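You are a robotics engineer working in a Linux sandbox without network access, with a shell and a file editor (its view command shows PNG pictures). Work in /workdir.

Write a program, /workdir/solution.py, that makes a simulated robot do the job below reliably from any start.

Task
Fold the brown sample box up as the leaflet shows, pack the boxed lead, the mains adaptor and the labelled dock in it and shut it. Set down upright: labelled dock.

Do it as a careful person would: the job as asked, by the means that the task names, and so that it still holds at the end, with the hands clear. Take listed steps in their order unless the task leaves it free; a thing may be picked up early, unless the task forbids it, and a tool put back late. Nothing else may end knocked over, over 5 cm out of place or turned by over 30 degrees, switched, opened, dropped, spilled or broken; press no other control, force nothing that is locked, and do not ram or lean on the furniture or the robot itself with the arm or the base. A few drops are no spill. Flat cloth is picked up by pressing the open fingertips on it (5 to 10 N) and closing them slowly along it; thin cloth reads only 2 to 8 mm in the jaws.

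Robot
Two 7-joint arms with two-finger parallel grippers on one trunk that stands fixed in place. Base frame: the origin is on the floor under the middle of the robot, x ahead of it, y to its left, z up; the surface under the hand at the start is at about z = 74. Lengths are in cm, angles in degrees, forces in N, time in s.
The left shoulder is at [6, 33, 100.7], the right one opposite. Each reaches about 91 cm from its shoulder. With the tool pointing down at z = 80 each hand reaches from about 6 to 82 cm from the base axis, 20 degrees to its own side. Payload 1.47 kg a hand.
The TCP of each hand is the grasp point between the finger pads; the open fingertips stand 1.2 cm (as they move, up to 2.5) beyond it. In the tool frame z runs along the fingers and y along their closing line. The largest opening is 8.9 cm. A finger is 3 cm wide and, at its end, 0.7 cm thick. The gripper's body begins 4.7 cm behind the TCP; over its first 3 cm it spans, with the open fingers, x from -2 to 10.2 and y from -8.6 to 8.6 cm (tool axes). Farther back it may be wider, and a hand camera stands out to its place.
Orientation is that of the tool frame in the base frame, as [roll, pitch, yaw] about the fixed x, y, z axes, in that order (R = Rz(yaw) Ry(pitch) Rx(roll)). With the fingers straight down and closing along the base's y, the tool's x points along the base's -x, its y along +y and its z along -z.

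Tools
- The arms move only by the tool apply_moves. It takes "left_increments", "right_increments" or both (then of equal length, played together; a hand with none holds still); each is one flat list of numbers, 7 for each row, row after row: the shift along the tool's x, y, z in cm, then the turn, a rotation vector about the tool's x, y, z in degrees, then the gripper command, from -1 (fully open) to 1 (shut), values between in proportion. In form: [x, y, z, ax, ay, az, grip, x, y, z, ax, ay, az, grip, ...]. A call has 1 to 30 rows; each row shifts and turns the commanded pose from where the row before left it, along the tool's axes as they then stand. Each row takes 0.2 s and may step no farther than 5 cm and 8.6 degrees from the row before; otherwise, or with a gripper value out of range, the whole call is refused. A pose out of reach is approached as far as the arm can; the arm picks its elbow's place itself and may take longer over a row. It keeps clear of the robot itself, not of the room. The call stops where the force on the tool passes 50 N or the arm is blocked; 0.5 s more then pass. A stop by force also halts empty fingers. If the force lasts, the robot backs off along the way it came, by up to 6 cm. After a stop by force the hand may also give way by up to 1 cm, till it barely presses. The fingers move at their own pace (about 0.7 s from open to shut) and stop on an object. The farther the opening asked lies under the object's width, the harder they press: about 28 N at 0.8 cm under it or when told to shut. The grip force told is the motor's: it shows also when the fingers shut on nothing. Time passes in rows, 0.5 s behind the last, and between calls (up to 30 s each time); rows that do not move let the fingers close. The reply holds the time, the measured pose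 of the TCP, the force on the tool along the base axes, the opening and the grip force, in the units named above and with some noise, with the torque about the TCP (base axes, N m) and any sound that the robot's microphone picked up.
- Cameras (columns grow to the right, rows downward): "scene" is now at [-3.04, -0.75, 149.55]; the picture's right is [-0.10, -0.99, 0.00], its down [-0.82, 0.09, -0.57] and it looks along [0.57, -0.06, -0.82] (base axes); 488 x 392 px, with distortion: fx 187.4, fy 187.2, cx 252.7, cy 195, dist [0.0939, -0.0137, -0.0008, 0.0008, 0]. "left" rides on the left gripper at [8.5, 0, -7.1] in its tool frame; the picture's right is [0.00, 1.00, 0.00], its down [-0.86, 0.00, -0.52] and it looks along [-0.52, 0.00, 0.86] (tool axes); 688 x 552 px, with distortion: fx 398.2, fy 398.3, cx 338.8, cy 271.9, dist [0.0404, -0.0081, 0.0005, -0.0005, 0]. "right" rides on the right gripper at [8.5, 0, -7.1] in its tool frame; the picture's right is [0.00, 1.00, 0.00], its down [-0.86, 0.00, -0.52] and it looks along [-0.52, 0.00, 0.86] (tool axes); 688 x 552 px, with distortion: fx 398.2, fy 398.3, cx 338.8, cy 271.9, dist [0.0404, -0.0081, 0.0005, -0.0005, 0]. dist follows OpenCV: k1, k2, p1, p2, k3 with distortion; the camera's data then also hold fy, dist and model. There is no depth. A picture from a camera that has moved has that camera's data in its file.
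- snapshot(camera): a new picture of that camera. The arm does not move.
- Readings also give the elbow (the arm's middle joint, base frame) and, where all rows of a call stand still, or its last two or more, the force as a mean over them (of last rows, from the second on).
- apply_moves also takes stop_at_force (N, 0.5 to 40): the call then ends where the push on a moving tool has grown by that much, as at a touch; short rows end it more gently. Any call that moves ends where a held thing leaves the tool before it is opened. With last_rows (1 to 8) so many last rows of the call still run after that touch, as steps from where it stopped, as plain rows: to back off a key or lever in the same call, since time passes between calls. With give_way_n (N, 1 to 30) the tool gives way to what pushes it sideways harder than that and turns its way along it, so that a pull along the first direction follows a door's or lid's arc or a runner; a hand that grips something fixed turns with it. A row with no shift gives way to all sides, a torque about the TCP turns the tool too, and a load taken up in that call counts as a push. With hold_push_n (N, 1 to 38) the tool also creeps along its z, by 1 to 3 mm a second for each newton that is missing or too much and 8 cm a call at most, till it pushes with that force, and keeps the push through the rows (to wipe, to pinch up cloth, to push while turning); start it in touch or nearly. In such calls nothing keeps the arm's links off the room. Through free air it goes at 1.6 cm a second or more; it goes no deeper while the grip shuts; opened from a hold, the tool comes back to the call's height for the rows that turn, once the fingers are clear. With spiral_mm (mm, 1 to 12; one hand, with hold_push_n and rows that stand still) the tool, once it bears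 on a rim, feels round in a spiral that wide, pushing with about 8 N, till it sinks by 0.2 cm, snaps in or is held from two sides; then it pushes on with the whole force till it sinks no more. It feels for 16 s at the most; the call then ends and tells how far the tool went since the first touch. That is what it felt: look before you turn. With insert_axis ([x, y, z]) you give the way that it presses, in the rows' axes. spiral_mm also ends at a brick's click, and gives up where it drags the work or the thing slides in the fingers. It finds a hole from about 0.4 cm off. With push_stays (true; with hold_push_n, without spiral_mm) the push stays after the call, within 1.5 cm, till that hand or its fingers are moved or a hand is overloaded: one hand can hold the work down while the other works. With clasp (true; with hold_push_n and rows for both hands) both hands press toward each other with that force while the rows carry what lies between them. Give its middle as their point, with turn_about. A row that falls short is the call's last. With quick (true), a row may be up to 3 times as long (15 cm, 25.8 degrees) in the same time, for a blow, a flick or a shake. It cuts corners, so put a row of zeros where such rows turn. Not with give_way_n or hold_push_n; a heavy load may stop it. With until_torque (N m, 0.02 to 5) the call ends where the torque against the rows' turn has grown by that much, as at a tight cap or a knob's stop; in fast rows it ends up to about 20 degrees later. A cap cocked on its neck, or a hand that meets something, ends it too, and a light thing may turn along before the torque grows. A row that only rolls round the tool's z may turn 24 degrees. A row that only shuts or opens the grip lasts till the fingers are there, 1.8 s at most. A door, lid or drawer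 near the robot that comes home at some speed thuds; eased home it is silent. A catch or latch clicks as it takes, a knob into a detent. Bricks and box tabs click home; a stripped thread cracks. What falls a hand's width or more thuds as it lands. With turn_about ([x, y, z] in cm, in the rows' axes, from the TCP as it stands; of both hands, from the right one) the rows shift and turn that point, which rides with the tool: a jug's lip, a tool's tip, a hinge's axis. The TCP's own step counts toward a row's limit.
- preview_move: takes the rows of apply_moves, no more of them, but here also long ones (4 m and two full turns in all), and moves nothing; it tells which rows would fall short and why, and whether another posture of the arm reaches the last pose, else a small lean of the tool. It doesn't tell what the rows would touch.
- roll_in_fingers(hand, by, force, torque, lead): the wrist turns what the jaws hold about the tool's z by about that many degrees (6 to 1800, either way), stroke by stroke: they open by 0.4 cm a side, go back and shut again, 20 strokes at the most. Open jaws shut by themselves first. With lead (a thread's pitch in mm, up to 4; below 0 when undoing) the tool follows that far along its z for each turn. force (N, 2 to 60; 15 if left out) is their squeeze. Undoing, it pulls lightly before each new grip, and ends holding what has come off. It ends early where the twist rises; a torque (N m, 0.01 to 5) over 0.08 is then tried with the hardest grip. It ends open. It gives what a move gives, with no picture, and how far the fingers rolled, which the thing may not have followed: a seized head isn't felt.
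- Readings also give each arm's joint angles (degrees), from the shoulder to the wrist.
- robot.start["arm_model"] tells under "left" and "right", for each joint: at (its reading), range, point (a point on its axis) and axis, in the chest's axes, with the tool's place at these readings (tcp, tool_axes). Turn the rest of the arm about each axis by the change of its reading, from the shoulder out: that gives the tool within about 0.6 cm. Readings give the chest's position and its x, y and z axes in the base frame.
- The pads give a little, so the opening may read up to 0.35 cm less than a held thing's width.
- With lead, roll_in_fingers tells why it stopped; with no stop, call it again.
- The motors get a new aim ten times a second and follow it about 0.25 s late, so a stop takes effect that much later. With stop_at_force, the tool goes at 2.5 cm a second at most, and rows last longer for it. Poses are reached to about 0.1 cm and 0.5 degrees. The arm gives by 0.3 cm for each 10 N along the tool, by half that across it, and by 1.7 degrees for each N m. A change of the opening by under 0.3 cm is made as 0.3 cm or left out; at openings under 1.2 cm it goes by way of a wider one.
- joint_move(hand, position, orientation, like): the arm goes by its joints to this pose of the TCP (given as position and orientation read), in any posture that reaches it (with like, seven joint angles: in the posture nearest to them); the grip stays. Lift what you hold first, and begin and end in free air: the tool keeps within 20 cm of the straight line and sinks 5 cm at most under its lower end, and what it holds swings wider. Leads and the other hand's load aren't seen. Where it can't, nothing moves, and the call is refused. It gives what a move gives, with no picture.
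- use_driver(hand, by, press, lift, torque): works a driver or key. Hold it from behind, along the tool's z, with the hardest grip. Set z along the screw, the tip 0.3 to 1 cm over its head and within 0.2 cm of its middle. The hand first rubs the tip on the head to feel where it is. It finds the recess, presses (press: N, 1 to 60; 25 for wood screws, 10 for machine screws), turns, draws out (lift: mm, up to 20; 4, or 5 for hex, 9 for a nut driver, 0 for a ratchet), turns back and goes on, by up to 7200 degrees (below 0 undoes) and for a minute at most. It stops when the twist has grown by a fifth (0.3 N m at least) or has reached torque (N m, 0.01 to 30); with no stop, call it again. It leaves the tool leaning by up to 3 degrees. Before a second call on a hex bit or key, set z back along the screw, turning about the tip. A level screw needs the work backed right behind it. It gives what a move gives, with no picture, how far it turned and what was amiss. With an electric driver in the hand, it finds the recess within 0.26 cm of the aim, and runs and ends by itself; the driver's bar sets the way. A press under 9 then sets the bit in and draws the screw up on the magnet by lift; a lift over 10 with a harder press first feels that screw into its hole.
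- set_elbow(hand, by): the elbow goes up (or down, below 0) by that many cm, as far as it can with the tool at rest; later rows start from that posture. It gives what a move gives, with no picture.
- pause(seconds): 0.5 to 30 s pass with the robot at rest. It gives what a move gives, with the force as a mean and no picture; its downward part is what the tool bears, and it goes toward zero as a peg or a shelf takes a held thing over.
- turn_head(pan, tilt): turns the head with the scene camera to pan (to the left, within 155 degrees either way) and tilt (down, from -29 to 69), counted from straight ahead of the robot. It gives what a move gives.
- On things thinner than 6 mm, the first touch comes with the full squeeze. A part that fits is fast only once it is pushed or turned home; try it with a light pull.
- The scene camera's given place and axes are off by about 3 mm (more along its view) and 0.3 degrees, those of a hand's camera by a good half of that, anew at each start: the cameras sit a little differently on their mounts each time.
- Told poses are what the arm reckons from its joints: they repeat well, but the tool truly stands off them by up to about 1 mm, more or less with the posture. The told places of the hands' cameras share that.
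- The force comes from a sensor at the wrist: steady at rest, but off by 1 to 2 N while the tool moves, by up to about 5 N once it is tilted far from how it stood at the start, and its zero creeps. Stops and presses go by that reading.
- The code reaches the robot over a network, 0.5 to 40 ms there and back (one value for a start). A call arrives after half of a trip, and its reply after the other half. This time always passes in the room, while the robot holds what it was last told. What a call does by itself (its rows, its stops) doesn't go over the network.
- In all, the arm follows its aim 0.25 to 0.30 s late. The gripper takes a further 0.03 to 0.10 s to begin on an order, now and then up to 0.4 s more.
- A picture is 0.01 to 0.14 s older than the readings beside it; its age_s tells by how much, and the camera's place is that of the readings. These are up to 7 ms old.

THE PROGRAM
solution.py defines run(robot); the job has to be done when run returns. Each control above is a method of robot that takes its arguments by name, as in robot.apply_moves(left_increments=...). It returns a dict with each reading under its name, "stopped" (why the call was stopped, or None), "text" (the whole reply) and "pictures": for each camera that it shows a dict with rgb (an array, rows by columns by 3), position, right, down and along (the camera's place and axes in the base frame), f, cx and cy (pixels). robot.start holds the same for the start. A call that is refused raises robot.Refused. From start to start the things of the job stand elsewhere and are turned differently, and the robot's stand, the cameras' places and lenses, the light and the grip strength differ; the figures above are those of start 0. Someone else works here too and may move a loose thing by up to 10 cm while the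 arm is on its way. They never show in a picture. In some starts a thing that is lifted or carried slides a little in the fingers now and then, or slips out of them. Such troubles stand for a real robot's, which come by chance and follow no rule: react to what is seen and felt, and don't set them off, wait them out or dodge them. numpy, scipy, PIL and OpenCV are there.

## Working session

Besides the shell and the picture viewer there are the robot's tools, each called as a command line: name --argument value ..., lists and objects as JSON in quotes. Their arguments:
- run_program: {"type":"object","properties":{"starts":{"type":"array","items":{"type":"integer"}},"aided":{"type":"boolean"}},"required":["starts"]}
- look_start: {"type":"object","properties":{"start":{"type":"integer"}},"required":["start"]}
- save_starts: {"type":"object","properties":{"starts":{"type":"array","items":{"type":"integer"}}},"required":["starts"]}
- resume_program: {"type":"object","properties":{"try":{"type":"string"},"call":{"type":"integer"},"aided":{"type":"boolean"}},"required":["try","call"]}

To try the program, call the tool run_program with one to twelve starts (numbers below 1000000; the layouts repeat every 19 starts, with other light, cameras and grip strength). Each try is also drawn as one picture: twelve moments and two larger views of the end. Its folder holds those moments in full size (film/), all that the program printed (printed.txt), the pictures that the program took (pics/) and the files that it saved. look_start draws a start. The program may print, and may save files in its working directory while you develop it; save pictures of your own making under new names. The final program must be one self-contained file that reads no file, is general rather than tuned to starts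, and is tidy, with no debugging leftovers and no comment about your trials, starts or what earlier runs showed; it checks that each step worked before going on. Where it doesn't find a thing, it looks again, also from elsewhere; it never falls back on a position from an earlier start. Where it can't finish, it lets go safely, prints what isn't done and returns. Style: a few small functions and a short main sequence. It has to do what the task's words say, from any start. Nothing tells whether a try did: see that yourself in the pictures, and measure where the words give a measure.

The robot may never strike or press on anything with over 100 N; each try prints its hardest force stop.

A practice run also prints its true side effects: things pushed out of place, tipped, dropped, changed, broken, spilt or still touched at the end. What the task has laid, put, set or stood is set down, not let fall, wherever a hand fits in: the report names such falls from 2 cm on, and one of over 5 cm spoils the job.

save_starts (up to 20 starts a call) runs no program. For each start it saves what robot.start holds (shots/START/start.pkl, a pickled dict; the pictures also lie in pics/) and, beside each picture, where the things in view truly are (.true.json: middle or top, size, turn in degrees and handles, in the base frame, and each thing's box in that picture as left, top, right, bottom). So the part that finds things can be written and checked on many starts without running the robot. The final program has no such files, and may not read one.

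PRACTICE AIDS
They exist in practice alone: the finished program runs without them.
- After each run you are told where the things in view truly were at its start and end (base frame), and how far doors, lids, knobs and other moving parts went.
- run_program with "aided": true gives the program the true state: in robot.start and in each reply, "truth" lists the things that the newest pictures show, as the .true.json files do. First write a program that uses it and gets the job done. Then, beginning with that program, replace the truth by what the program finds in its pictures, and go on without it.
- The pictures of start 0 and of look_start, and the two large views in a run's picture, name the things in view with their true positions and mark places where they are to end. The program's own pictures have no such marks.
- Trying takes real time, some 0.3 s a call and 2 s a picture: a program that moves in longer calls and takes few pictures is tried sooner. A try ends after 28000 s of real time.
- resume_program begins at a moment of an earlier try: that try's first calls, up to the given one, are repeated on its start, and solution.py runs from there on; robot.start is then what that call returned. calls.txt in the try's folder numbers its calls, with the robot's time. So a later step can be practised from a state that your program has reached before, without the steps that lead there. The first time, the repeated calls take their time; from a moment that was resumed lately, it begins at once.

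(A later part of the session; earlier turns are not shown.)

View /workdir/v.png

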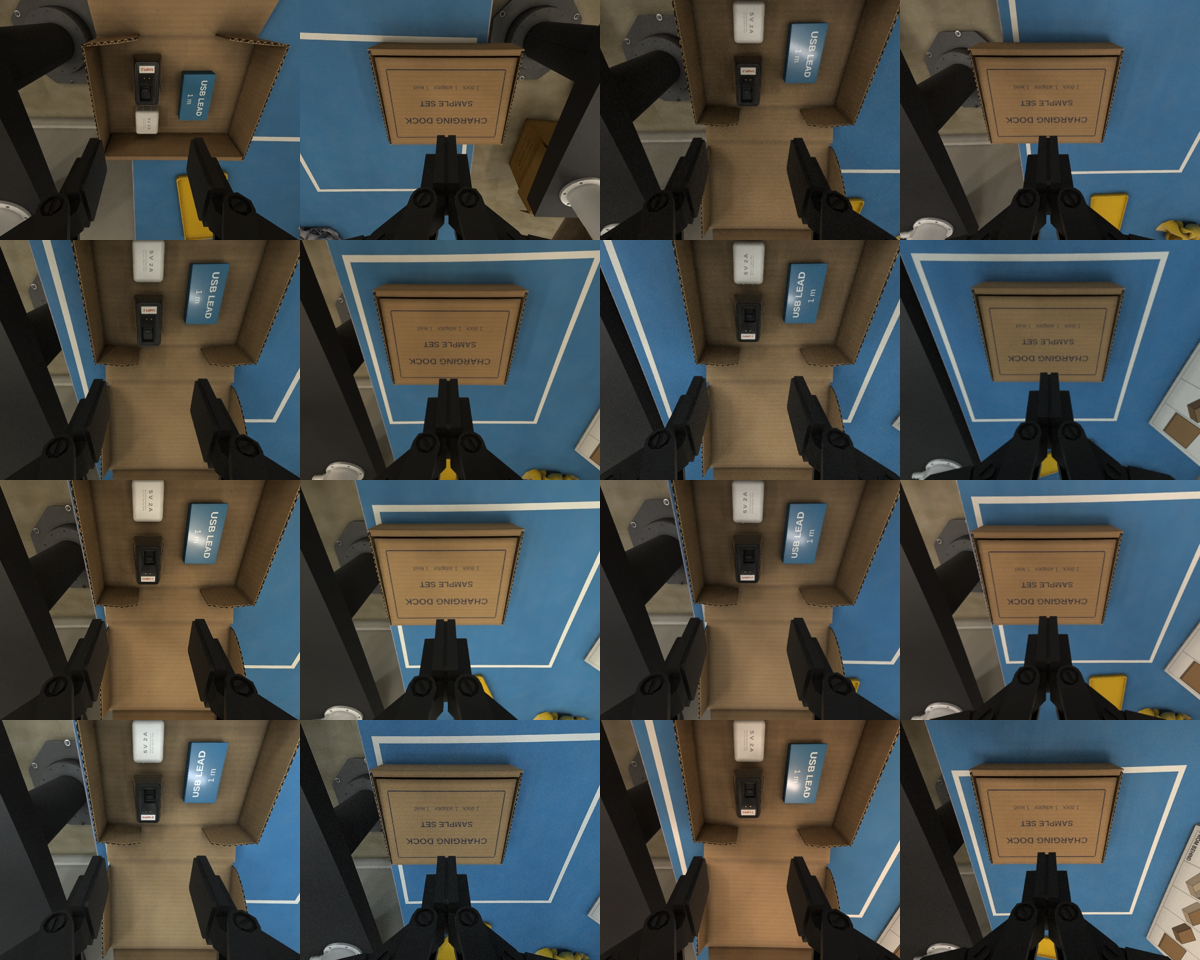

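run_program --starts '[132,133,134,135,136,137,138,139,140,141]'

```text
start 132: the program ran to its end; ended at 1061 s after 481 calls; force stops 0; side effects: none; picture: runs/078_start132/film.png
truly, at the start (base frame, cm): brown sample box middle [44.5, 24.1, 74.1], turned 179.0 degrees; boxed lead middle [55.5, -32.1, 75.4], turned -126.0 degrees; brown sample box inside top [44.5, 24.0, 74.3], turned 179.0 degrees; mains adaptor middle [49.1, -27.0, 75.7], turned -131.0 degrees; labelled dock middle [42.5, -21.7, 76.8], turned -124.0 degrees; brown sample box back wall middle [44.2, 12.3, 74.1], turned to -0.0 degrees (shut 90.0, open 0.0); brown sample box right back ear middle [29.9, 13.2, 74.1], turned to 0.0 degrees (shut 90.0, open 0.0); brown sample box right side middle [30.2, 24.5, 74.1], turned to 0.0 degrees (shut 90.0, open 0.0); brown sample box left back ear middle [58.5, 12.5, 74.1], turned to 0.0 degrees (shut 90.0, open 0.0); brown sample box left side middle [58.8, 23.8, 74.1], turned to 0.0 degrees (shut 90.0, open 0.0); brown sample box lid middle [43.9, 1.0, 74.1], turned to 0.0 degrees (shut 90.0, open 0.0); brown sample box front wall middle [44.8, 35.9, 74.1], turned to -0.0 degrees (shut 90.0, open 0.0); brown sample box right lid wing middle [30.7, 0.9, 74.1], turned to 0.0 degrees (shut 90.0, open 0.0); brown sample box right front ear middle [30.5, 35.8, 74.1], turned to -0.0 degrees (shut 90.0, open 0.0); brown sample box wall top middle [44.9, 39.4, 74.1], turned to -0.0 degrees (shut 90.0, open 0.0); brown sample box lid flap middle [43.6, -9.8, 74.1], turned to -0.0 degrees (shut 90.0, open 0.0)
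truly, at the end (base frame, cm): yellow tray middle [49.2, -27.0, 74.6], turned -129.0 degrees; polishing cloth middle [74.4, -37.8, 76.2], its own corners [[74.2, -35.5, 74.3], [64.8, -38.6, 74.1], [76.6, -34.5, 79.1], [85.9, -39.0, 74.1]], 19% lying open; brown sample box wall top middle [43.4, 29.3, 80.4], turned to 94.5 degrees (shut 90.0, open 0.0); brown sample box front wall middle [43.4, 29.7, 77.3], turned to 89.6 degrees (shut 90.0, open 0.0); brown sample box inner wall middle [43.4, 29.0, 77.3], turned to 85.9 degrees (shut 90.0, open 0.0); brown sample box lid flap middle [43.4, 28.6, 77.1], turned to 84.5 degrees (shut 90.0, open 0.0); grey t-shirt middle [72.8, 61.6, 78.4], its own corners (two of the hem, then the upper outer ends) [[73.5, 52.3, 74.3], [70.9, 62.7, 74.2], [85.2, 53.6, 75.2], [66.8, 54.8, 74.1]], the middle of its top edge [75.9, 72.6, 74.4], 12% lying open; brown sample box lid middle [43.4, 20.3, 80.1], turned to 94.2 degrees (shut 90.0, open 0.0)
truly, parts that move: brown sample box back wall turns from 90 (shut) to 0 (open) degrees: -0 at the start, -5.8 to 90.5 on the way, 88.1 at the end; brown sample box right back ear turns from 90 (shut) to 0 (open) degrees: 0 at the start, -45.9 to 143.1 on the way, 89.6 at the end; brown sample box right side turns from 90 (shut) to 0 (open) degrees: 0 at the start, 0 to 151.5 on the way, 89.8 at the end; brown sample box left back ear turns from 90 (shut) to 0 (open) degrees: 0 at the start, -33.7 to 143.9 on the way, 89.5 at the end; brown sample box left side turns from 90 (shut) to 0 (open) degrees: 0 at the start, 0 to 148.5 on the way, 89.8 at the end; brown sample box lid turns from 90 (shut) to 0 (open) degrees: 0 at the start, -1.6 to 94.2 on the way, 94.2 at the end; brown sample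 box front wall turns from 90 (shut) to 0 (open) degrees: -0 at the start, -0 to 90.5 on the way, 89.6 at the end; brown sample box right lid wing turns from 90 (shut) to 0 (open) degrees: 0 at the start, 0 to 152.2 on the way, 89.2 at the end
The box is folded, packed and shut.

start 133: the program ran to its end; ended at 1075 s after 482 calls; force stops 0; side effects: none; picture: runs/078_start133/film.png
truly, at the start (base frame, cm): brown sample box middle [54.1, 20.8, 74.1], turned 145.0 degrees; boxed lead middle [50.1, -39.2, 75.4], turned 157.0 degrees; brown sample box inside top [54.0, 20.7, 74.3], turned 145.0 degrees; mains adaptor middle [53.5, -31.8, 75.7], turned 152.0 degrees; labelled dock middle [57.1, -24.1, 76.8], turned 159.0 degrees; brown sample box back wall middle [47.3, 11.2, 74.1], turned to -0.0 degrees (shut 90.0, open 0.0); brown sample box right back ear middle [35.9, 19.9, 74.1], turned to 0.0 degrees (shut 90.0, open 0.0); brown sample box lid middle [40.8, 1.9, 74.1], turned to 0.0 degrees (shut 90.0, open 0.0); brown sample box right side middle [42.4, 29.1, 74.1], turned to 0.0 degrees (shut 90.0, open 0.0); brown sample box right lid wing middle [29.8, 9.2, 74.1], turned to 0.0 degrees (shut 90.0, open 0.0); brown sample box left back ear middle [59.3, 3.4, 74.1], turned to 0.0 degrees (shut 90.0, open 0.0); yellow tray middle [53.5, -31.8, 74.6], turned 155.0 degrees; brown sample box lid flap middle [34.5, -6.9, 74.1], turned to -0.0 degrees (shut 90.0, open 0.0); brown sample box left side middle [65.8, 12.6, 74.1], turned to 0.0 degrees (shut 90.0, open 0.0); brown sample box left lid wing middle [51.3, -5.9, 74.1], turned to 0.0 degrees (shut 90.0, open 0.0); brown sample box front wall middle [60.9, 30.5, 74.1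], turned to -0.0 degrees (shut 90.0, open 0.0)
truly, at the end (base frame, cm): yellow tray middle [53.6, -31.8, 74.6], turned 155.0 degrees; brown sample box wall top middle [43.3, 29.3, 80.4], turned to 94.6 degrees (shut 90.0, open 0.0); brown sample box front wall middle [43.3, 29.7, 77.3], turned to 89.6 degrees (shut 90.0, open 0.0); brown sample box inner wall middle [43.3, 29.0, 77.3], turned to 85.8 degrees (shut 90.0, open 0.0); brown sample box lid flap middle [43.3, 28.6, 77.1], turned to 84.5 degrees (shut 90.0, open 0.0); polishing cloth middle [84.4, -42.8, 76.2], its own corners [[84.2, -40.4, 74.3], [74.8, -43.6, 74.1], [86.6, -39.5, 79.1], [95.9, -44.0, 74.1]], 19% lying open; brown sample box lid middle [43.3, 20.3, 80.1], turned to 94.2 degrees (shut 90.0, open 0.0)
truly, parts that move: brown sample box back wall turns from 90 (shut) to 0 (open) degrees: -0 at the start, -5.4 to 90.4 on the way, 88.1 at the end; brown sample box right back ear turns from 90 (shut) to 0 (open) degrees: 0 at the start, -46 to 145.5 on the way, 89.5 at the end; brown sample box lid turns from 90 (shut) to 0 (open) degrees: 0 at the start, -1.3 to 94.2 on the way, 94.2 at the end; brown sample box right side turns from 90 (shut) to 0 (open) degrees: 0 at the start, 0 to 151.5 on the way, 89.8 at the end; brown sample box right lid wing turns from 90 (shut) to 0 (open) degrees: 0 at the start, 0 to 154.3 on the way, 90.6 at the end; brown sample box left back ear turns from 90 (shut) to 0 (open) degrees: 0 at the start, -27.9 to 141.9 on the way, 89.5 at the end; brown sample box lid flap turns from 90 (shut) to 0 (open) degrees: -0 at the start, -0 to 106.4 on the way, 84.5 at the end; brown sample box left side turns from 90 (shut) to 0 (open) degrees: 0 at the start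, 0 to 147 on the way, 89.8 at the end
The box is folded, packed and shut.

start 134: the program ran to its end; ended at 1217 s after 555 calls; force stops 3, the hardest at 52 N; side effects: none; picture: runs/078_start134/film.png
truly, at the start (base frame, cm): brown sample box middle [39.6, 22.0, 74.1], turned -161.0 degrees; boxed lead middle [55.9, -24.7, 75.4], turned -52.0 degrees; brown sample box inside top [39.6, 21.9, 74.3], turned -161.0 degrees; mains adaptor middle [49.2, -29.5, 75.7], turned -57.0 degrees; labelled dock middle [42.4, -34.5, 76.8], turned -50.0 degrees; brown sample box back wall middle [43.4, 10.8, 74.1], turned to -0.0 degrees (shut 90.0, open 0.0); brown sample box lid flap middle [50.7, -10.1, 74.1], turned to -0.0 degrees (shut 90.0, open 0.0); brown sample box left back ear middle [56.8, 16.1, 74.1], turned to 0.0 degrees (shut 90.0, open 0.0); brown sample box left side middle [53.1, 26.7, 74.1], turned to 0.0 degrees (shut 90.0, open 0.0); yellow tray middle [49.2, -29.5, 74.6], turned -54.0 degrees; brown sample box lid middle [47.1, 0.2, 74.1], turned to 0.0 degrees (shut 90.0, open 0.0); brown sample box right back ear middle [29.7, 6.7, 74.1], turned to 0.0 degrees (shut 90.0, open 0.0); brown sample box right lid wing middle [34.8, -4.5, 74.1], turned to 0.0 degrees (shut 90.0, open 0.0); brown sample box right side middle [26.0, 17.3, 74.1], turned to 0.0 degrees (shut 90.0, open 0.0); brown sample box front wall middle [35.7, 33.2, 74.1], turned to -0.0 degrees (shut 90.0, open 0.0); brown sample box left lid wing middle [59.7, 4.1, 74.1], turned to 0.0 degrees (shut 90.0, open 0.0)
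truly, at the end (base frame, cm): brown sample box middle [45.8, 25.3, 74.1], turned -174.0 degrees; boxed lead middle [49.5, 27.0, 75.3], turned 98.0 degrees; brown sample box inside top [45.8, 25.1, 74.3], turned -174.0 degrees; mains adaptor middle [41.4, 28.8, 75.6], turned 97.0 degrees; labelled dock middle [42.3, 21.8, 76.7], turned 5.0 degrees; yellow tray middle [49.3, -29.6, 74.6], turned -54.0 degrees; brown sample box wall top middle [45.0, 33.6, 80.4], turned to 93.1 degrees (shut 90.0, open 0.0); brown sample box front wall middle [44.9, 33.9, 77.3], turned to 89.6 degrees (shut 90.0, open 0.0); brown sample box inner wall middle [45.0, 33.2, 77.3], turned to 86.2 degrees (shut 90.0, open 0.0); polishing cloth middle [79.4, -42.8, 76.2], its own corners [[79.2, -40.5, 74.3], [69.8, -43.6, 74.1], [81.6, -39.5, 79.1], [90.9, -44.0, 74.1]], 19% lying open; brown sample box lid flap middle [46.5, 18.5, 96.2], turned to 51.6 degrees (shut 90.0, open 0.0); brown sample box right side middle [34.7, 24.1, 77.3], turned to 89.6 degrees (shut 90.0, open 0.0); brown sample box left side middle [56.9, 26.4, 77.3], turned to 89.6 degrees (shut 90.0, open 0.0); grey t-shirt middle [77.8, 56.6, 78.4], its own corners (two of the hem, then the upper outer ends) [[78.5, 47.3, 74.3], [75.9, 57.7, 74.2], [90.2, 48.6, 75.2], [71.8, 49.8, 74.1]], the middle of its top edge [80.9, 67.6, 74.4], 12% lying open
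truly, parts that move: brown sample box back wall turns from 90 (shut) to 0 (open) degrees: -0 at the start, -5.9 to 90.4 on the way, 50.8 at the end; brown sample box lid flap turns from 90 (shut) to 0 (open) degrees: -0 at the start, -0 to 99.4 on the way, 51.6 at the end; brown sample box left back ear turns from 90 (shut) to 0 (open) degrees: 0 at the start, -27.9 to 143.7 on the way, 86.9 at the end; brown sample box left side turns from 90 (shut) to 0 (open) degrees: 0 at the start, 0 to 147.1 on the way, 89.6 at the end; brown sample box lid turns from 90 (shut) to 0 (open) degrees: 0 at the start, -1.4 to 85.1 on the way, 51.5 at the end; brown sample box right back ear turns from 90 (shut) to 0 (open) degrees: 0 at the start, -50.2 to 145.3 on the way, 86.9 at the end; brown sample box right lid wing turns from 90 (shut) to 0 (open) degrees: 0 at the start, 0 to 154.7 on the way, 87 at the end; brown sample box right side turns from 90 (shut) to 0 (open) degrees: 0 at the start, 0 to 152.6 on the way, 89.6 at the end
Not yet: stopped in row 3 (left hand): the force on the tool passed its limit at 50 N (the readings are from after the stop); the commanded pose is now the measured one
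Not yet: the lid catches on something
Not yet: the lid catches on something
Not yet: stopped in row 27 (right hand): the force on the tool passed its limit at 52 N (the readings are from after the stop); the commanded pose is now the measured one
Not yet: stopped in row 27 (right hand): the force on the tool passed its limit at 51 N (the readings are from after the stop); the commanded pose is now the measured one
Not done: shutting the lid (stopped in row 27 (right hand): the force on the tool passed its limit at 51 N (the readings are from after the stop); the commanded pose is now the measured one).

start 135: the program ran to its end; ended at 1078 s after 477 calls; force stops 0; side effects: none; picture: runs/078_start135/film.png
truly, at the start (base frame, cm): brown sample box middle [49.3, 22.7, 74.1], turned 144.0 degrees; boxed lead middle [60.9, -31.2, 75.4], turned -94.0 degrees; brown sample box inside top [49.2, 22.6, 74.3], turned 144.0 degrees; mains adaptor middle [52.7, -30.3, 75.7], turned -99.0 degrees; labelled dock middle [44.3, -29.4, 76.8], turned -92.0 degrees; yellow tray middle [52.7, -30.3, 74.6], turned -96.0 degrees; brown sample box back wall middle [42.2, 13.2, 74.1], turned to -0.0 degrees (shut 90.0, open 0.0); brown sample box right back ear middle [31.1, 22.1, 74.1], turned to 0.0 degrees (shut 90.0, open 0.0); brown sample box lid middle [35.5, 4.1, 74.1], turned to 0.0 degrees (shut 90.0, open 0.0); brown sample box left back ear middle [54.1, 5.1, 74.1], turned to 0.0 degrees (shut 90.0, open 0.0); brown sample box right side middle [37.7, 31.2, 74.1], turned to 0.0 degrees (shut 90.0, open 0.0); brown sample box left lid wing middle [45.9, -4.0, 74.1], turned to 0.0 degrees (shut 90.0, open 0.0); brown sample box left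 side middle [60.8, 14.2, 74.1], turned to 0.0 degrees (shut 90.0, open 0.0); brown sample box right lid wing middle [24.7, 11.6, 74.1], turned to 0.0 degrees (shut 90.0, open 0.0); brown sample box front wall middle [56.3, 32.2, 74.1], turned to -0.0 degrees (shut 90.0, open 0.0); brown sample box right front ear middle [44.4, 40.2, 74.1], turned to -0.0 degrees (shut 90.0, open 0.0)
truly, at the end (base frame, cm): yellow tray middle [52.7, -30.3, 74.6], turned -96.0 degrees; brown sample box wall top middle [43.3, 29.3, 80.4], turned to 94.7 degrees (shut 90.0, open 0.0); brown sample box front wall middle [43.3, 29.6, 77.3], turned to 89.6 degrees (shut 90.0, open 0.0); polishing cloth middle [79.4, -42.8, 76.2], its own corners [[79.2, -40.5, 74.3], [69.8, -43.6, 74.1], [81.6, -39.5, 79.1], [90.9, -44.0, 74.1]], 19% lying open; brown sample box inner wall middle [43.3, 29.0, 77.3], turned to 85.7 degrees (shut 90.0, open 0.0); brown sample box lid flap middle [43.3, 28.5, 77.1], turned to 84.5 degrees (shut 90.0, open 0.0); brown sample box lid middle [43.3, 20.2, 80.1], turned to 94.2 degrees (shut 90.0, open 0.0); grey t-shirt middle [77.8, 56.6, 78.4], its own corners (two of the hem, then the upper outer ends) [[78.5, 47.3, 74.3], [75.9, 57.7, 74.2], [90.2, 48.6, 75.2], [71.8, 49.8, 74.1]], the middle of its top edge [80.9, 67.6, 74.4], 12% lying open
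truly, parts that move: brown sample box back wall turns from 90 (shut) to 0 (open) degrees: -0 at the start, -5.1 to 90.4 on the way, 88.1 at the end; brown sample box right back ear turns from 90 (shut) to 0 (open) degrees: 0 at the start, -50.3 to 145.1 on the way, 89.5 at the end; brown sample box lid turns from 90 (shut) to 0 (open) degrees: 0 at the start, -1.3 to 94.2 on the way, 94.2 at the end; brown sample box left back ear turns from 90 (shut) to 0 (open) degrees: 0 at the start, -27.9 to 142 on the way, 89.5 at the end; brown sample box right side turns from 90 (shut) to 0 (open) degrees: 0 at the start, 0 to 152.7 on the way, 89.8 at the end; brown sample box left lid wing turns from 90 (shut) to 0 (open) degrees: 0 at the start, 0 to 155 on the way, 90.7 at the end; brown sample box left side turns from 90 (shut) to 0 (open) degrees: 0 at the start, 0 to 147.1 on the way, 89.8 at the end; brown sample box right lid wing turns from 90 (shut) to 0 (open) degrees: 0 at the start, 0 to 153.6 on the way, 90.1 at the end
The box is folded, packed and shut.

start 136: the program ran to its end; ended at 1092 s after 486 calls; force stops 0; side effects: none; picture: runs/078_start136/film.png
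truly, at the start (base frame, cm): brown sample box middle [47.6, 16.8, 74.1], turned -151.0 degrees; boxed lead middle [41.6, -42.3, 75.4], turned 121.0 degrees; brown sample box inside top [47.7, 16.6, 74.3], turned -151.0 degrees; mains adaptor middle [48.8, -38.3, 75.7], turned 116.0 degrees; labelled dock middle [56.3, -34.3, 76.8], turned 123.0 degrees; brown sample box back wall middle [53.3, 6.4, 74.1], turned to -0.0 degrees (shut 90.0, open 0.0); brown sample box right side middle [35.0, 9.9, 74.1], turned to 0.0 degrees (shut 90.0, open 0.0); brown sample box right back ear middle [40.5, 0.0, 74.1], turned to 0.0 degrees (shut 90.0, open 0.0); brown sample box front wall middle [41.8, 27.1, 74.1], turned to -0.0 degrees (shut 90.0, open 0.0); brown sample box right front ear middle [29.6, 19.7, 74.1], turned to -0.0 degrees (shut 90.0, open 0.0); brown sample box wall top middle [40.2, 30.2, 74.1], turned to -0.0 degrees (shut 90.0, open 0.0); brown sample box left side middle [60.1, 23.7, 74.1], turned to 0.0 degrees (shut 90.0, open 0.0); brown sample box lid middle [58.8, -3.4, 74.1], turned to 0.0 degrees (shut 90.0, open 0.0); brown sample box left back ear middle [65.5, 13.9, 74.1], turned to 0.0 degrees (shut 90.0, open 0.0); brown sample box right lid wing middle [47.5, -10.1, 74.1], turned to 0.0 degrees (shut 90.0, open 0.0); brown sample box inner wall middle [38.5, 33.2, 74.1], turned to -0.0 degrees (shut 90.0, open 0.0)
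truly, at the end (base frame, cm): yellow tray middle [48.8, -38.3, 74.6], turned 119.0 degrees; brown sample box wall top middle [43.4, 29.1, 80.4], turned to 94.4 degrees (shut 90.0, open 0.0); brown sample box front wall middle [43.4, 29.4, 77.3], turned to 89.6 degrees (shut 90.0, open 0.0); brown sample box inner wall middle [43.4, 28.8, 77.3], turned to 85.9 degrees (shut 90.0, open 0.0); brown sample box lid flap middle [43.4, 28.3, 77.1], turned to 84.5 degrees (shut 90.0, open 0.0); polishing cloth middle [84.4, -47.8, 76.2], its own corners [[84.2, -45.5, 74.3], [74.8, -48.6, 74.1], [86.6, -44.5, 79.1], [95.9, -49.1, 74.1]], 19% lying open; brown sample box lid middle [43.4, 20.0, 80.1], turned to 94.2 degrees (shut 90.0, open 0.0)
truly, parts that move: brown sample box back wall turns from 90 (shut) to 0 (open) degrees: -0 at the start, -0.2 to 90.4 on the way, 88.1 at the end; brown sample box right side turns from 90 (shut) to 0 (open) degrees: 0 at the start, 0 to 152.1 on the way, 89.8 at the end; brown sample box right back ear turns from 90 (shut) to 0 (open) degrees: 0 at the start, -48.3 to 145.3 on the way, 89.5 at the end; brown sample box front wall turns from 90 (shut) to 0 (open) degrees: -0 at the start, -0.3 to 90.6 on the way, 89.6 at the end; brown sample box right front ear turns from 90 (shut) to 0 (open) degrees: -0 at the start, -48.4 to 144.6 on the way, 89.6 at the end; brown sample box wall top turns from 90 (shut) to 0 (open) degrees: -0 at the start, -0 to 94.4 on the way, 94.4 at the end; brown sample box left side turns from 90 (shut) to 0 (open) degrees: 0 at the start, 0 to 147.4 on the way, 89.8 at the end; brown sample box lid turns from 90 (shut) to 0 (open) degrees: 0 at the start, -1.6 to 94.2 on the way, 94.2 at the end
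The box is folded, packed and shut.

start 137: the program ran to its end; ended at 1234 s after 563 calls; force stops 0; side effects: none; picture: runs/078_start137/film.png
truly, at the start (base frame, cm): brown sample box middle [47.7, 21.6, 74.1], turned -176.0 degrees; boxed lead middle [46.5, -40.1, 75.4], turned -144.0 degrees; brown sample box inside top [47.7, 21.4, 74.3], turned -176.0 degrees; mains adaptor middle [41.9, -33.3, 75.7], turned -149.0 degrees; labelled dock middle [37.1, -26.3, 76.8], turned -142.0 degrees; brown sample box back wall middle [48.5, 9.8, 74.1], turned to -0.0 degrees (shut 90.0, open 0.0); brown sample box lid middle [49.3, -1.5, 74.1], turned to 0.0 degrees (shut 90.0, open 0.0); yellow tray middle [41.9, -33.3, 74.6], turned -146.0 degrees; brown sample box left back ear middle [62.8, 11.4, 74.1], turned to 0.0 degrees (shut 90.0, open 0.0); brown sample box left lid wing middle [62.5, -0.9, 74.1], turned to 0.0 degrees (shut 90.0, open 0.0); brown sample box right back ear middle [34.2, 9.4, 74.1], turned to 0.0 degrees (shut 90.0, open 0.0); brown sample box right lid wing middle [36.2, -2.8, 74.1], turned to 0.0 degrees (shut 90.0, open 0.0); brown sample box lid flap middle [50.1, -12.3, 74.1], turned to -0.0 degrees (shut 90.0, open 0.0); brown sample box left side middle [62.0, 22.6, 74.1], turned to 0.0 degrees (shut 90.0, open 0.0); box leaflet middle [77.3, 12.2, 87.3], turned -90.0 degrees; brown sample box right side middle [33.4, 20.6, 74.1], turned to 0.0 degrees (shut 90.0, open 0.0)
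truly, at the end (base frame, cm): yellow tray middle [41.9, -33.3, 74.6], turned -146.0 degrees; polishing cloth middle [74.4, -42.8, 76.2], its own corners [[74.2, -40.5, 74.3], [64.8, -43.6, 74.1], [76.6, -39.5, 79.1], [85.9, -44.0, 74.1]], 19% lying open; brown sample box wall top middle [43.4, 29.3, 80.4], turned to 94.4 degrees (shut 90.0, open 0.0); brown sample box front wall middle [43.4, 29.6, 77.3], turned to 89.6 degrees (shut 90.0, open 0.0); brown sample box inner wall middle [43.4, 29.0, 77.3], turned to 85.9 degrees (shut 90.0, open 0.0); brown sample box lid flap middle [43.4, 28.5, 77.1], turned to 84.5 degrees (shut 90.0, open 0.0); grey t-shirt middle [72.8, 56.6, 78.4], its own corners (two of the hem, then the upper outer ends) [[73.5, 47.3, 74.3], [70.9, 57.7, 74.2], [85.2, 48.6, 75.2], [66.8, 49.8, 74.1]], the middle of its top edge [75.9, 67.6, 74.4], 12% lying open; brown sample box lid middle [43.4, 20.2, 80.1], turned to 94.2 degrees (shut 90.0, open 0.0)
truly, parts that move: brown sample box back wall turns from 90 (shut) to 0 (open) degrees: -0 at the start, -0.6 to 90.4 on the way, 88.1 at the end; brown sample box lid turns from 90 (shut) to 0 (open) degrees: 0 at the start, -2 to 94.2 on the way, 94.2 at the end; brown sample box left back ear turns from 90 (shut) to 0 (open) degrees: 0 at the start, -29.5 to 144.6 on the way, 89.6 at the end; brown sample box left lid wing turns from 90 (shut) to 0 (open) degrees: 0 at the start, 0 to 156 on the way, 91.6 at the end; brown sample box right back ear turns from 90 (shut) to 0 (open) degrees: 0 at the start, -42.7 to 144.7 on the way, 89.5 at the end; brown sample box right lid wing turns from 90 (shut) to 0 (open) degrees: 0 at the start, 0 to 153.9 on the way, 90.4 at the end; brown sample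 box lid flap turns from 90 (shut) to 0 (open) degrees: -0 at the start, -0 to 106.5 on the way, 84.5 at the end; brown sample box left side turns from 90 (shut) to 0 (open) degrees: 0 at the start, 0 to 147.5 on the way, 89.8 at the end
Not yet: stopped in row 17 (right hand): the held thing left the tool; the commanded pose is now the measured one
Not yet: stopped in row 14 (right hand): the held thing left the tool; the commanded pose is now the measured one
The box is folded, packed and shut.

start 138: the program ran to its end; ended at 1158 s after 525 calls; force stops 0; side effects: none; picture: runs/078_start138/film.png
truly, at the start (base frame, cm): brown sample box middle [42.7, 27.3, 74.1], turned 170.0 degrees; boxed lead middle [48.0, -22.5, 75.4], turned -30.0 degrees; brown sample box inside top [42.7, 27.1, 74.3], turned 170.0 degrees; mains adaptor middle [43.7, -29.5, 75.7], turned -35.0 degrees; labelled dock middle [39.2, -36.8, 76.8], turned -28.0 degrees; brown sample box back wall middle [40.8, 15.6, 74.1], turned to -0.0 degrees (shut 90.0, open 0.0); brown sample box left back ear middle [55.0, 13.8, 74.1], turned to 0.0 degrees (shut 90.0, open 0.0); brown sample box lid middle [38.9, 4.5, 74.1], turned to 0.0 degrees (shut 90.0, open 0.0); brown sample box left side middle [56.8, 24.9, 74.1], turned to 0.0 degrees (shut 90.0, open 0.0); brown sample box left lid wing middle [51.8, 1.9, 74.1], turned to 0.0 degrees (shut 90.0, open 0.0); brown sample box right back ear middle [26.8, 18.5, 74.1], turned to 0.0 degrees (shut 90.0, open 0.0); yellow tray middle [43.7, -29.5, 74.6], turned -32.0 degrees; brown sample box right side middle [28.6, 29.6, 74.1], turned to 0.0 degrees (shut 90.0, open 0.0); brown sample box right lid wing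 middle [25.9, 6.3, 74.1], turned to 0.0 degrees (shut 90.0, open 0.0); brown sample box front wall middle [44.7, 38.9, 74.1], turned to -0.0 degrees (shut 90.0, open 0.0); brown sample box lid flap middle [37.1, -6.2, 74.1], turned to -0.0 degrees (shut 90.0, open 0.0)
truly, at the end (base frame, cm): yellow tray middle [43.7, -29.5, 74.6], turned -32.0 degrees; polishing cloth middle [74.4, -37.8, 76.2], its own corners [[74.2, -35.4, 74.3], [64.8, -38.6, 74.1], [76.6, -34.5, 79.1], [85.9, -39.0, 74.1]], 19% lying open; brown sample box wall top middle [43.5, 29.9, 80.4], turned to 94.4 degrees (shut 90.0, open 0.0); brown sample box front wall middle [43.5, 30.2, 77.3], turned to 89.6 degrees (shut 90.0, open 0.0); brown sample box inner wall middle [43.5, 29.5, 77.3], turned to 86.0 degrees (shut 90.0, open 0.0); brown sample box lid flap middle [43.5, 29.1, 77.1], turned to 84.5 degrees (shut 90.0, open 0.0); grey t-shirt middle [72.7, 61.7, 78.4], its own corners (two of the hem, then the upper outer ends) [[73.5, 52.3, 74.3], [70.9, 62.7, 74.2], [85.2, 53.6, 75.2], [66.8, 54.9, 74.1]], the middle of its top edge [75.9, 72.6, 74.4], 12% lying open; brown sample box lid middle [43.6, 20.8, 80.1], turned to 94.2 degrees (shut 90.0, open 0.0); brown sample box right side middle [32.4, 21.4, 77.3], turned to 89.8 degrees (shut 90.0, open 0.0); brown sample box right lid wing middle [32.9, 21.0, 77.7], turned to 90.0 degrees (shut 90.0, open 0.0)
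truly, parts that move: brown sample box back wall turns from 90 (shut) to 0 (open) degrees: -0 at the start, -6.3 to 90.4 on the way, 88.1 at the end; brown sample box left back ear turns from 90 (shut) to 0 (open) degrees: 0 at the start, -30.3 to 145 on the way, 89.5 at the end; brown sample box lid turns from 90 (shut) to 0 (open) degrees: 0 at the start, -1.3 to 94.2 on the way, 94.2 at the end; brown sample box left side turns from 90 (shut) to 0 (open) degrees: 0 at the start, 0 to 147.7 on the way, 89.8 at the end; brown sample box left lid wing turns from 90 (shut) to 0 (open) degrees: 0 at the start, 0 to 154.5 on the way, 90.5 at the end; brown sample box right back ear turns from 90 (shut) to 0 (open) degrees: 0 at the start, -51.4 to 145.6 on the way, 89.5 at the end; brown sample box right side turns from 90 (shut) to 0 (open) degrees: 0 at the start, 0 to 153 on the way, 89.8 at the end; brown sample box right lid wing turns from 90 (shut) to 0 (open) degrees: 0 at the start, 0 to 153.4 on the way, 90 at the end
The box is folded, packed and shut.

start 139: the program ran to its end; ended at 28 s after 15 calls; force stops 0; side effects: none; picture: runs/078_start139/film.png
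truly, at the start (base frame, cm): brown sample box middle [48.8, 29.3, 74.2], turned -31.0 degrees; boxed lead middle [55.9, -33.7, 75.4], turned -156.0 degrees; brown sample box inside top [48.9, 29.4, 74.3], turned -31.0 degrees; mains adaptor middle [52.8, -26.1, 75.7], turned -161.0 degrees; labelled dock middle [49.5, -18.2, 76.8], turned -154.0 degrees; brown sample box front wall middle [42.7, 19.2, 74.2], turned to 0.0 degrees (shut 90.0, open 0.0); brown sample box wall top middle [40.8, 16.2, 74.2], turned to -0.0 degrees (shut 90.0, open 0.0); brown sample box inner wall middle [39.1, 13.3, 74.2], turned to -0.0 degrees (shut 90.0, open 0.0); brown sample box left front ear middle [30.8, 27.1, 74.2], turned to 0.0 degrees (shut 90.0, open 0.0); brown sample box left side middle [36.6, 36.7, 74.2], turned to 0.0 degrees (shut 90.0, open 0.0); brown sample box right front ear middle [55.2, 12.2, 74.2], turned to 0.0 degrees (shut 90.0, open 0.0); brown sample box right side middle [61.0, 21.8, 74.2], turned to -0.0 degrees (shut 90.0, open 0.0); brown sample box back wall middle [55.0, 39.4, 74.2], turned to 0.6 degrees (shut 90.0, open 0.0); yellow tray middle [52.8, -26.1, 74.6], turned -158.0 degrees; brown sample box left back ear middle [42.5, 46.3, 74.2], turned to 0.0 degrees (shut 90.0, open 0.0); brown sample box right back ear middle [66.9, 31.4, 74.2], turned to 0.0 degrees (shut 90.0, open 0.0)
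truly, at the end (base frame, cm): brown sample box middle [47.5, 27.2, 74.2], turned -31.0 degrees; boxed lead middle [55.9, -33.7, 75.4], turned -156.0 degrees; brown sample box inside top [47.6, 27.4, 74.3], turned -31.0 degrees; mains adaptor middle [52.8, -26.1, 75.7], turned -161.0 degrees; labelled dock middle [49.5, -18.2, 76.8], turned -154.0 degrees; yellow tray middle [52.8, -26.1, 74.6], turned -158.0 degrees; brown sample box left lid wing middle [48.5, 54.1, 74.5], turned to -0.0 degrees (shut 90.0, open 0.0); brown sample box left back ear middle [41.2, 44.3, 74.2], turned to 0.0 degrees (shut 90.0, open 0.0); polishing cloth middle [74.4, -37.8, 76.2], its own corners [[74.2, -35.4, 74.3], [64.8, -38.6, 74.1], [76.6, -34.5, 79.1], [85.9, -39.0, 74.1]], 19% lying open; brown sample box lid middle [59.5, 47.0, 74.5], turned to 0.9 degrees (shut 90.0, open 0.0); brown sample box left side middle [35.3, 34.7, 74.2], turned to 0.1 degrees (shut 90.0, open 0.0); brown sample box lid flap middle [65.2, 56.3, 74.7], turned to -1.3 degrees (shut 90.0, open 0.0); brown sample box back wall middle [53.7, 37.3, 74.2], turned to 0.8 degrees (shut 90.0, open 0.0); grey t-shirt middle [72.3, 61.0, 78.3], its own corners (two of the hem, then the upper outer ends) [[72.1, 50.4, 74.4], [70.8, 62.3, 74.2], [85.5, 53.8, 75.2], [65.8, 53.1, 74.1]], the middle of its top edge [75.8, 72.7, 74.4], 13% lying open; brown sample box left front ear middle [29.5, 25.0, 74.2], turned to 0.2 degrees (shut 90.0, open 0.0); brown sample box right lid wing middle [71.0, 40.5, 74.5], turned to -0.0 degrees (shut 90.0, open 0.0)
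truly, parts that move: brown sample box front wall turns from 90 (shut) to 0 (open) degrees: 0 at the start, 0 to 0 on the way, 0 at the end; brown sample box wall top turns from 90 (shut) to 0 (open) degrees: -0 at the start, -0 to 0.1 on the way, 0.1 at the end; brown sample box inner wall turns from 90 (shut) to 0 (open) degrees: -0 at the start, -0 to -0 on the way, -0 at the end; brown sample box left front ear turns from 90 (shut) to 0 (open) degrees: 0 at the start, 0 to 0.2 on the way, 0.2 at the end; brown sample box left side turns from 90 (shut) to 0 (open) degrees: 0 at the start, 0 to 0.1 on the way, 0.1 at the end; brown sample box right front ear turns from 90 (shut) to 0 (open) degrees: 0 at the start, 0 to 0.1 on the way, 0.1 at the end; brown sample box right side turns from 90 (shut) to 0 (open) degrees: -0 at the start, -0 to 0.1 on the way, 0.1 at the end; brown sample box back wall turns from 90 (shut) to 0 (open) degrees: 0.6 at the start, 0.6 to 0.8 on the way, 0.8 at the end
Not done: finding the blank, folding the sides, folding the ears, folding the front wall, folding the back wall, bending the flap and the wings, packing, shutting the lid (a cloth is caught on the card and does not slide off it).

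start 140: the program ran to its end; ended at 1033 s after 465 calls; force stops 0; side effects: none; picture: runs/078_start140/film.png
truly, at the start (base frame, cm): brown sample box middle [53.4, 25.0, 74.1], turned 178.0 degrees; boxed lead middle [59.9, -33.1, 75.4], turned -141.0 degrees; brown sample box inside top [53.4, 24.8, 74.3], turned 178.0 degrees; mains adaptor middle [55.0, -26.6, 75.7], turned -146.0 degrees; labelled dock middle [49.9, -19.7, 76.8], turned -139.0 degrees; brown sample box right back ear middle [38.8, 14.1, 74.1], turned to 0.0 degrees (shut 90.0, open 0.0); brown sample box back wall middle [53.1, 13.2, 74.1], turned to -0.0 degrees (shut 90.0, open 0.0); brown sample box right side middle [39.1, 25.4, 74.1], turned to 0.0 degrees (shut 90.0, open 0.0); brown sample box lid flap middle [52.5, -8.9, 74.1], turned to -0.0 degrees (shut 90.0, open 0.0); brown sample box right lid wing middle [39.7, 1.9, 74.1], turned to 0.0 degrees (shut 90.0, open 0.0); brown sample box lid middle [52.8, 1.9, 74.1], turned to 0.0 degrees (shut 90.0, open 0.0); yellow tray middle [55.0, -26.6, 74.6], turned -143.0 degrees; brown sample box right front ear middle [39.5, 36.7, 74.1], turned to -0.0 degrees (shut 90.0, open 0.0); brown sample box front wall middle [53.8, 36.8, 74.1], turned to -0.0 degrees (shut 90.0, open 0.0); brown sample box left back ear middle [67.4, 13.4, 74.1], turned to 0.0 degrees (shut 90.0, open 0.0); brown sample box left side middle [67.8, 24.6, 74.1], turned to 0.0 degrees (shut 90.0, open 0.0)
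truly, at the end (base frame, cm): yellow tray middle [55.0, -26.6, 74.6], turned -143.0 degrees; brown sample box wall top middle [43.3, 29.2, 80.4], turned to 94.5 degrees (shut 90.0, open 0.0); brown sample box front wall middle [43.3, 29.6, 77.3], turned to 89.6 degrees (shut 90.0, open 0.0); brown sample box inner wall middle [43.3, 28.9, 77.3], turned to 85.8 degrees (shut 90.0, open 0.0); brown sample box lid flap middle [43.3, 28.5, 77.1], turned to 84.6 degrees (shut 90.0, open 0.0); polishing cloth middle [84.4, -37.8, 76.2], its own corners [[84.2, -35.4, 74.3], [74.8, -38.6, 74.1], [86.6, -34.5, 79.1], [95.9, -39.0, 74.1]], 19% lying open; brown sample box lid middle [43.2, 20.2, 80.1], turned to 94.2 degrees (shut 90.0, open 0.0)
truly, parts that move: brown sample box right back ear turns from 90 (shut) to 0 (open) degrees: 0 at the start, -44.7 to 145 on the way, 89.5 at the end; brown sample box back wall turns from 90 (shut) to 0 (open) degrees: -0 at the start, -0.4 to 90.4 on the way, 88.1 at the end; brown sample box right side turns from 90 (shut) to 0 (open) degrees: 0 at the start, 0 to 151.2 on the way, 89.8 at the end; brown sample box lid flap turns from 90 (shut) to 0 (open) degrees: -0 at the start, -0 to 105.5 on the way, 84.6 at the end; brown sample box right lid wing turns from 90 (shut) to 0 (open) degrees: 0 at the start, 0 to 153.6 on the way, 90.2 at the end; brown sample box lid turns from 90 (shut) to 0 (open) degrees: 0 at the start, -1.3 to 94.2 on the way, 94.2 at the end; brown sample box right front ear turns from 90 (shut) to 0 (open) degrees: -0 at the start, -44.8 to 143.6 on the way, 89.6 at the end; brown sample box front wall turns from 90 (shut) to 0 (open) degrees: -0 at the start, -0.6 to 90.6 on the way, 89.6 at the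 end
The box is folded, packed and shut.

start 141: the program ran to its end; ended at 1210 s after 542 calls; force stops 0; side effects: none; picture: runs/078_start141/film.png
truly, at the start (base frame, cm): brown sample box middle [35.4, 20.0, 74.1], turned 178.0 degrees; boxed lead middle [29.3, -26.8, 75.4], turned 2.0 degrees; brown sample box inside top [35.4, 19.8, 74.3], turned 178.0 degrees; mains adaptor middle [29.3, -35.0, 75.7], turned -3.0 degrees; labelled dock middle [29.2, -43.5, 76.8], turned 4.0 degrees; brown sample box left back ear middle [49.4, 8.3, 74.1], turned to 0.0 degrees (shut 90.0, open 0.0); yellow tray middle [29.3, -35.0, 74.6], turned 0.0 degrees; brown sample box back wall middle [35.1, 8.2, 74.1], turned to -0.0 degrees (shut 90.0, open 0.0); brown sample box left lid wing middle [47.9, -3.9, 74.1], turned to 0.0 degrees (shut 90.0, open 0.0); brown sample box left side middle [49.7, 19.6, 74.1], turned to 0.0 degrees (shut 90.0, open 0.0); brown sample box lid flap middle [34.5, -14.0, 74.1], turned to -0.0 degrees (shut 90.0, open 0.0); brown sample box lid middle [34.8, -3.1, 74.1], turned to 0.0 degrees (shut 90.0, open 0.0); brown sample box left front ear middle [50.0, 30.9, 74.1], turned to -0.0 degrees (shut 90.0, open 0.0); brown sample box right back ear middle [20.8, 9.1, 74.1], turned to 0.0 degrees (shut 90.0, open 0.0); brown sample box front wall middle [35.7, 31.8, 74.1], turned to -0.0 degrees (shut 90.0, open 0.0); brown sample box right lid wing middle [21.6, -3.2, 74.1], turned to 0.0 degrees (shut 90.0, open 0.0)
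truly, at the end (base frame, cm): polishing cloth middle [74.4, -42.8, 76.2], its own corners [[74.2, -40.5, 74.3], [64.8, -43.6, 74.1], [76.6, -39.5, 79.1], [85.9, -44.0, 74.1]], 19% lying open; brown sample box wall top middle [43.4, 29.3, 80.4], turned to 94.7 degrees (shut 90.0, open 0.0); yellow tray middle [29.3, -35.0, 74.6], turned 0.0 degrees; brown sample box front wall middle [43.4, 29.6, 77.3], turned to 89.6 degrees (shut 90.0, open 0.0); brown sample box inner wall middle [43.4, 29.0, 77.3], turned to 85.6 degrees (shut 90.0, open 0.0); brown sample box lid flap middle [43.4, 28.5, 77.1], turned to 84.5 degrees (shut 90.0, open 0.0); grey t-shirt middle [72.8, 56.6, 78.4], its own corners (two of the hem, then the upper outer ends) [[73.5, 47.3, 74.3], [70.9, 57.7, 74.2], [85.2, 48.6, 75.2], [66.8, 49.8, 74.1]], the middle of its top edge [75.9, 67.6, 74.4], 12% lying open; box leaflet middle [81.4, -4.2, 87.3], turned -73.0 degrees; brown sample box lid middle [43.3, 20.2, 80.1], turned to 94.2 degrees (shut 90.0, open 0.0)
truly, parts that move: brown sample box left back ear turns from 90 (shut) to 0 (open) degrees: 0 at the start, -28.1 to 145.3 on the way, 89.5 at the end; brown sample box back wall turns from 90 (shut) to 0 (open) degrees: -0 at the start, -6.3 to 90.4 on the way, 88.1 at the end; brown sample box left lid wing turns from 90 (shut) to 0 (open) degrees: 0 at the start, 0 to 155 on the way, 90.9 at the end; brown sample box left side turns from 90 (shut) to 0 (open) degrees: 0 at the start, 0 to 147.2 on the way, 89.8 at the end; brown sample box lid flap turns from 90 (shut) to 0 (open) degrees: -0 at the start, -0 to 105.7 on the way, 84.5 at the end; brown sample box lid turns from 90 (shut) to 0 (open) degrees: 0 at the start, -1.3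 to 94.2 on the way, 94.2 at the end; brown sample box left front ear turns from 90 (shut) to 0 (open) degrees: -0 at the start, -28.1 to 144.7 on the way, 89.6 at the end; brown sample box right back ear turns from 90 (shut) to 0 (open) degrees: 0 at the start, -47.3 to 145.1 on the way, 89.5 at the end
The box is folded, packed and shut.
```

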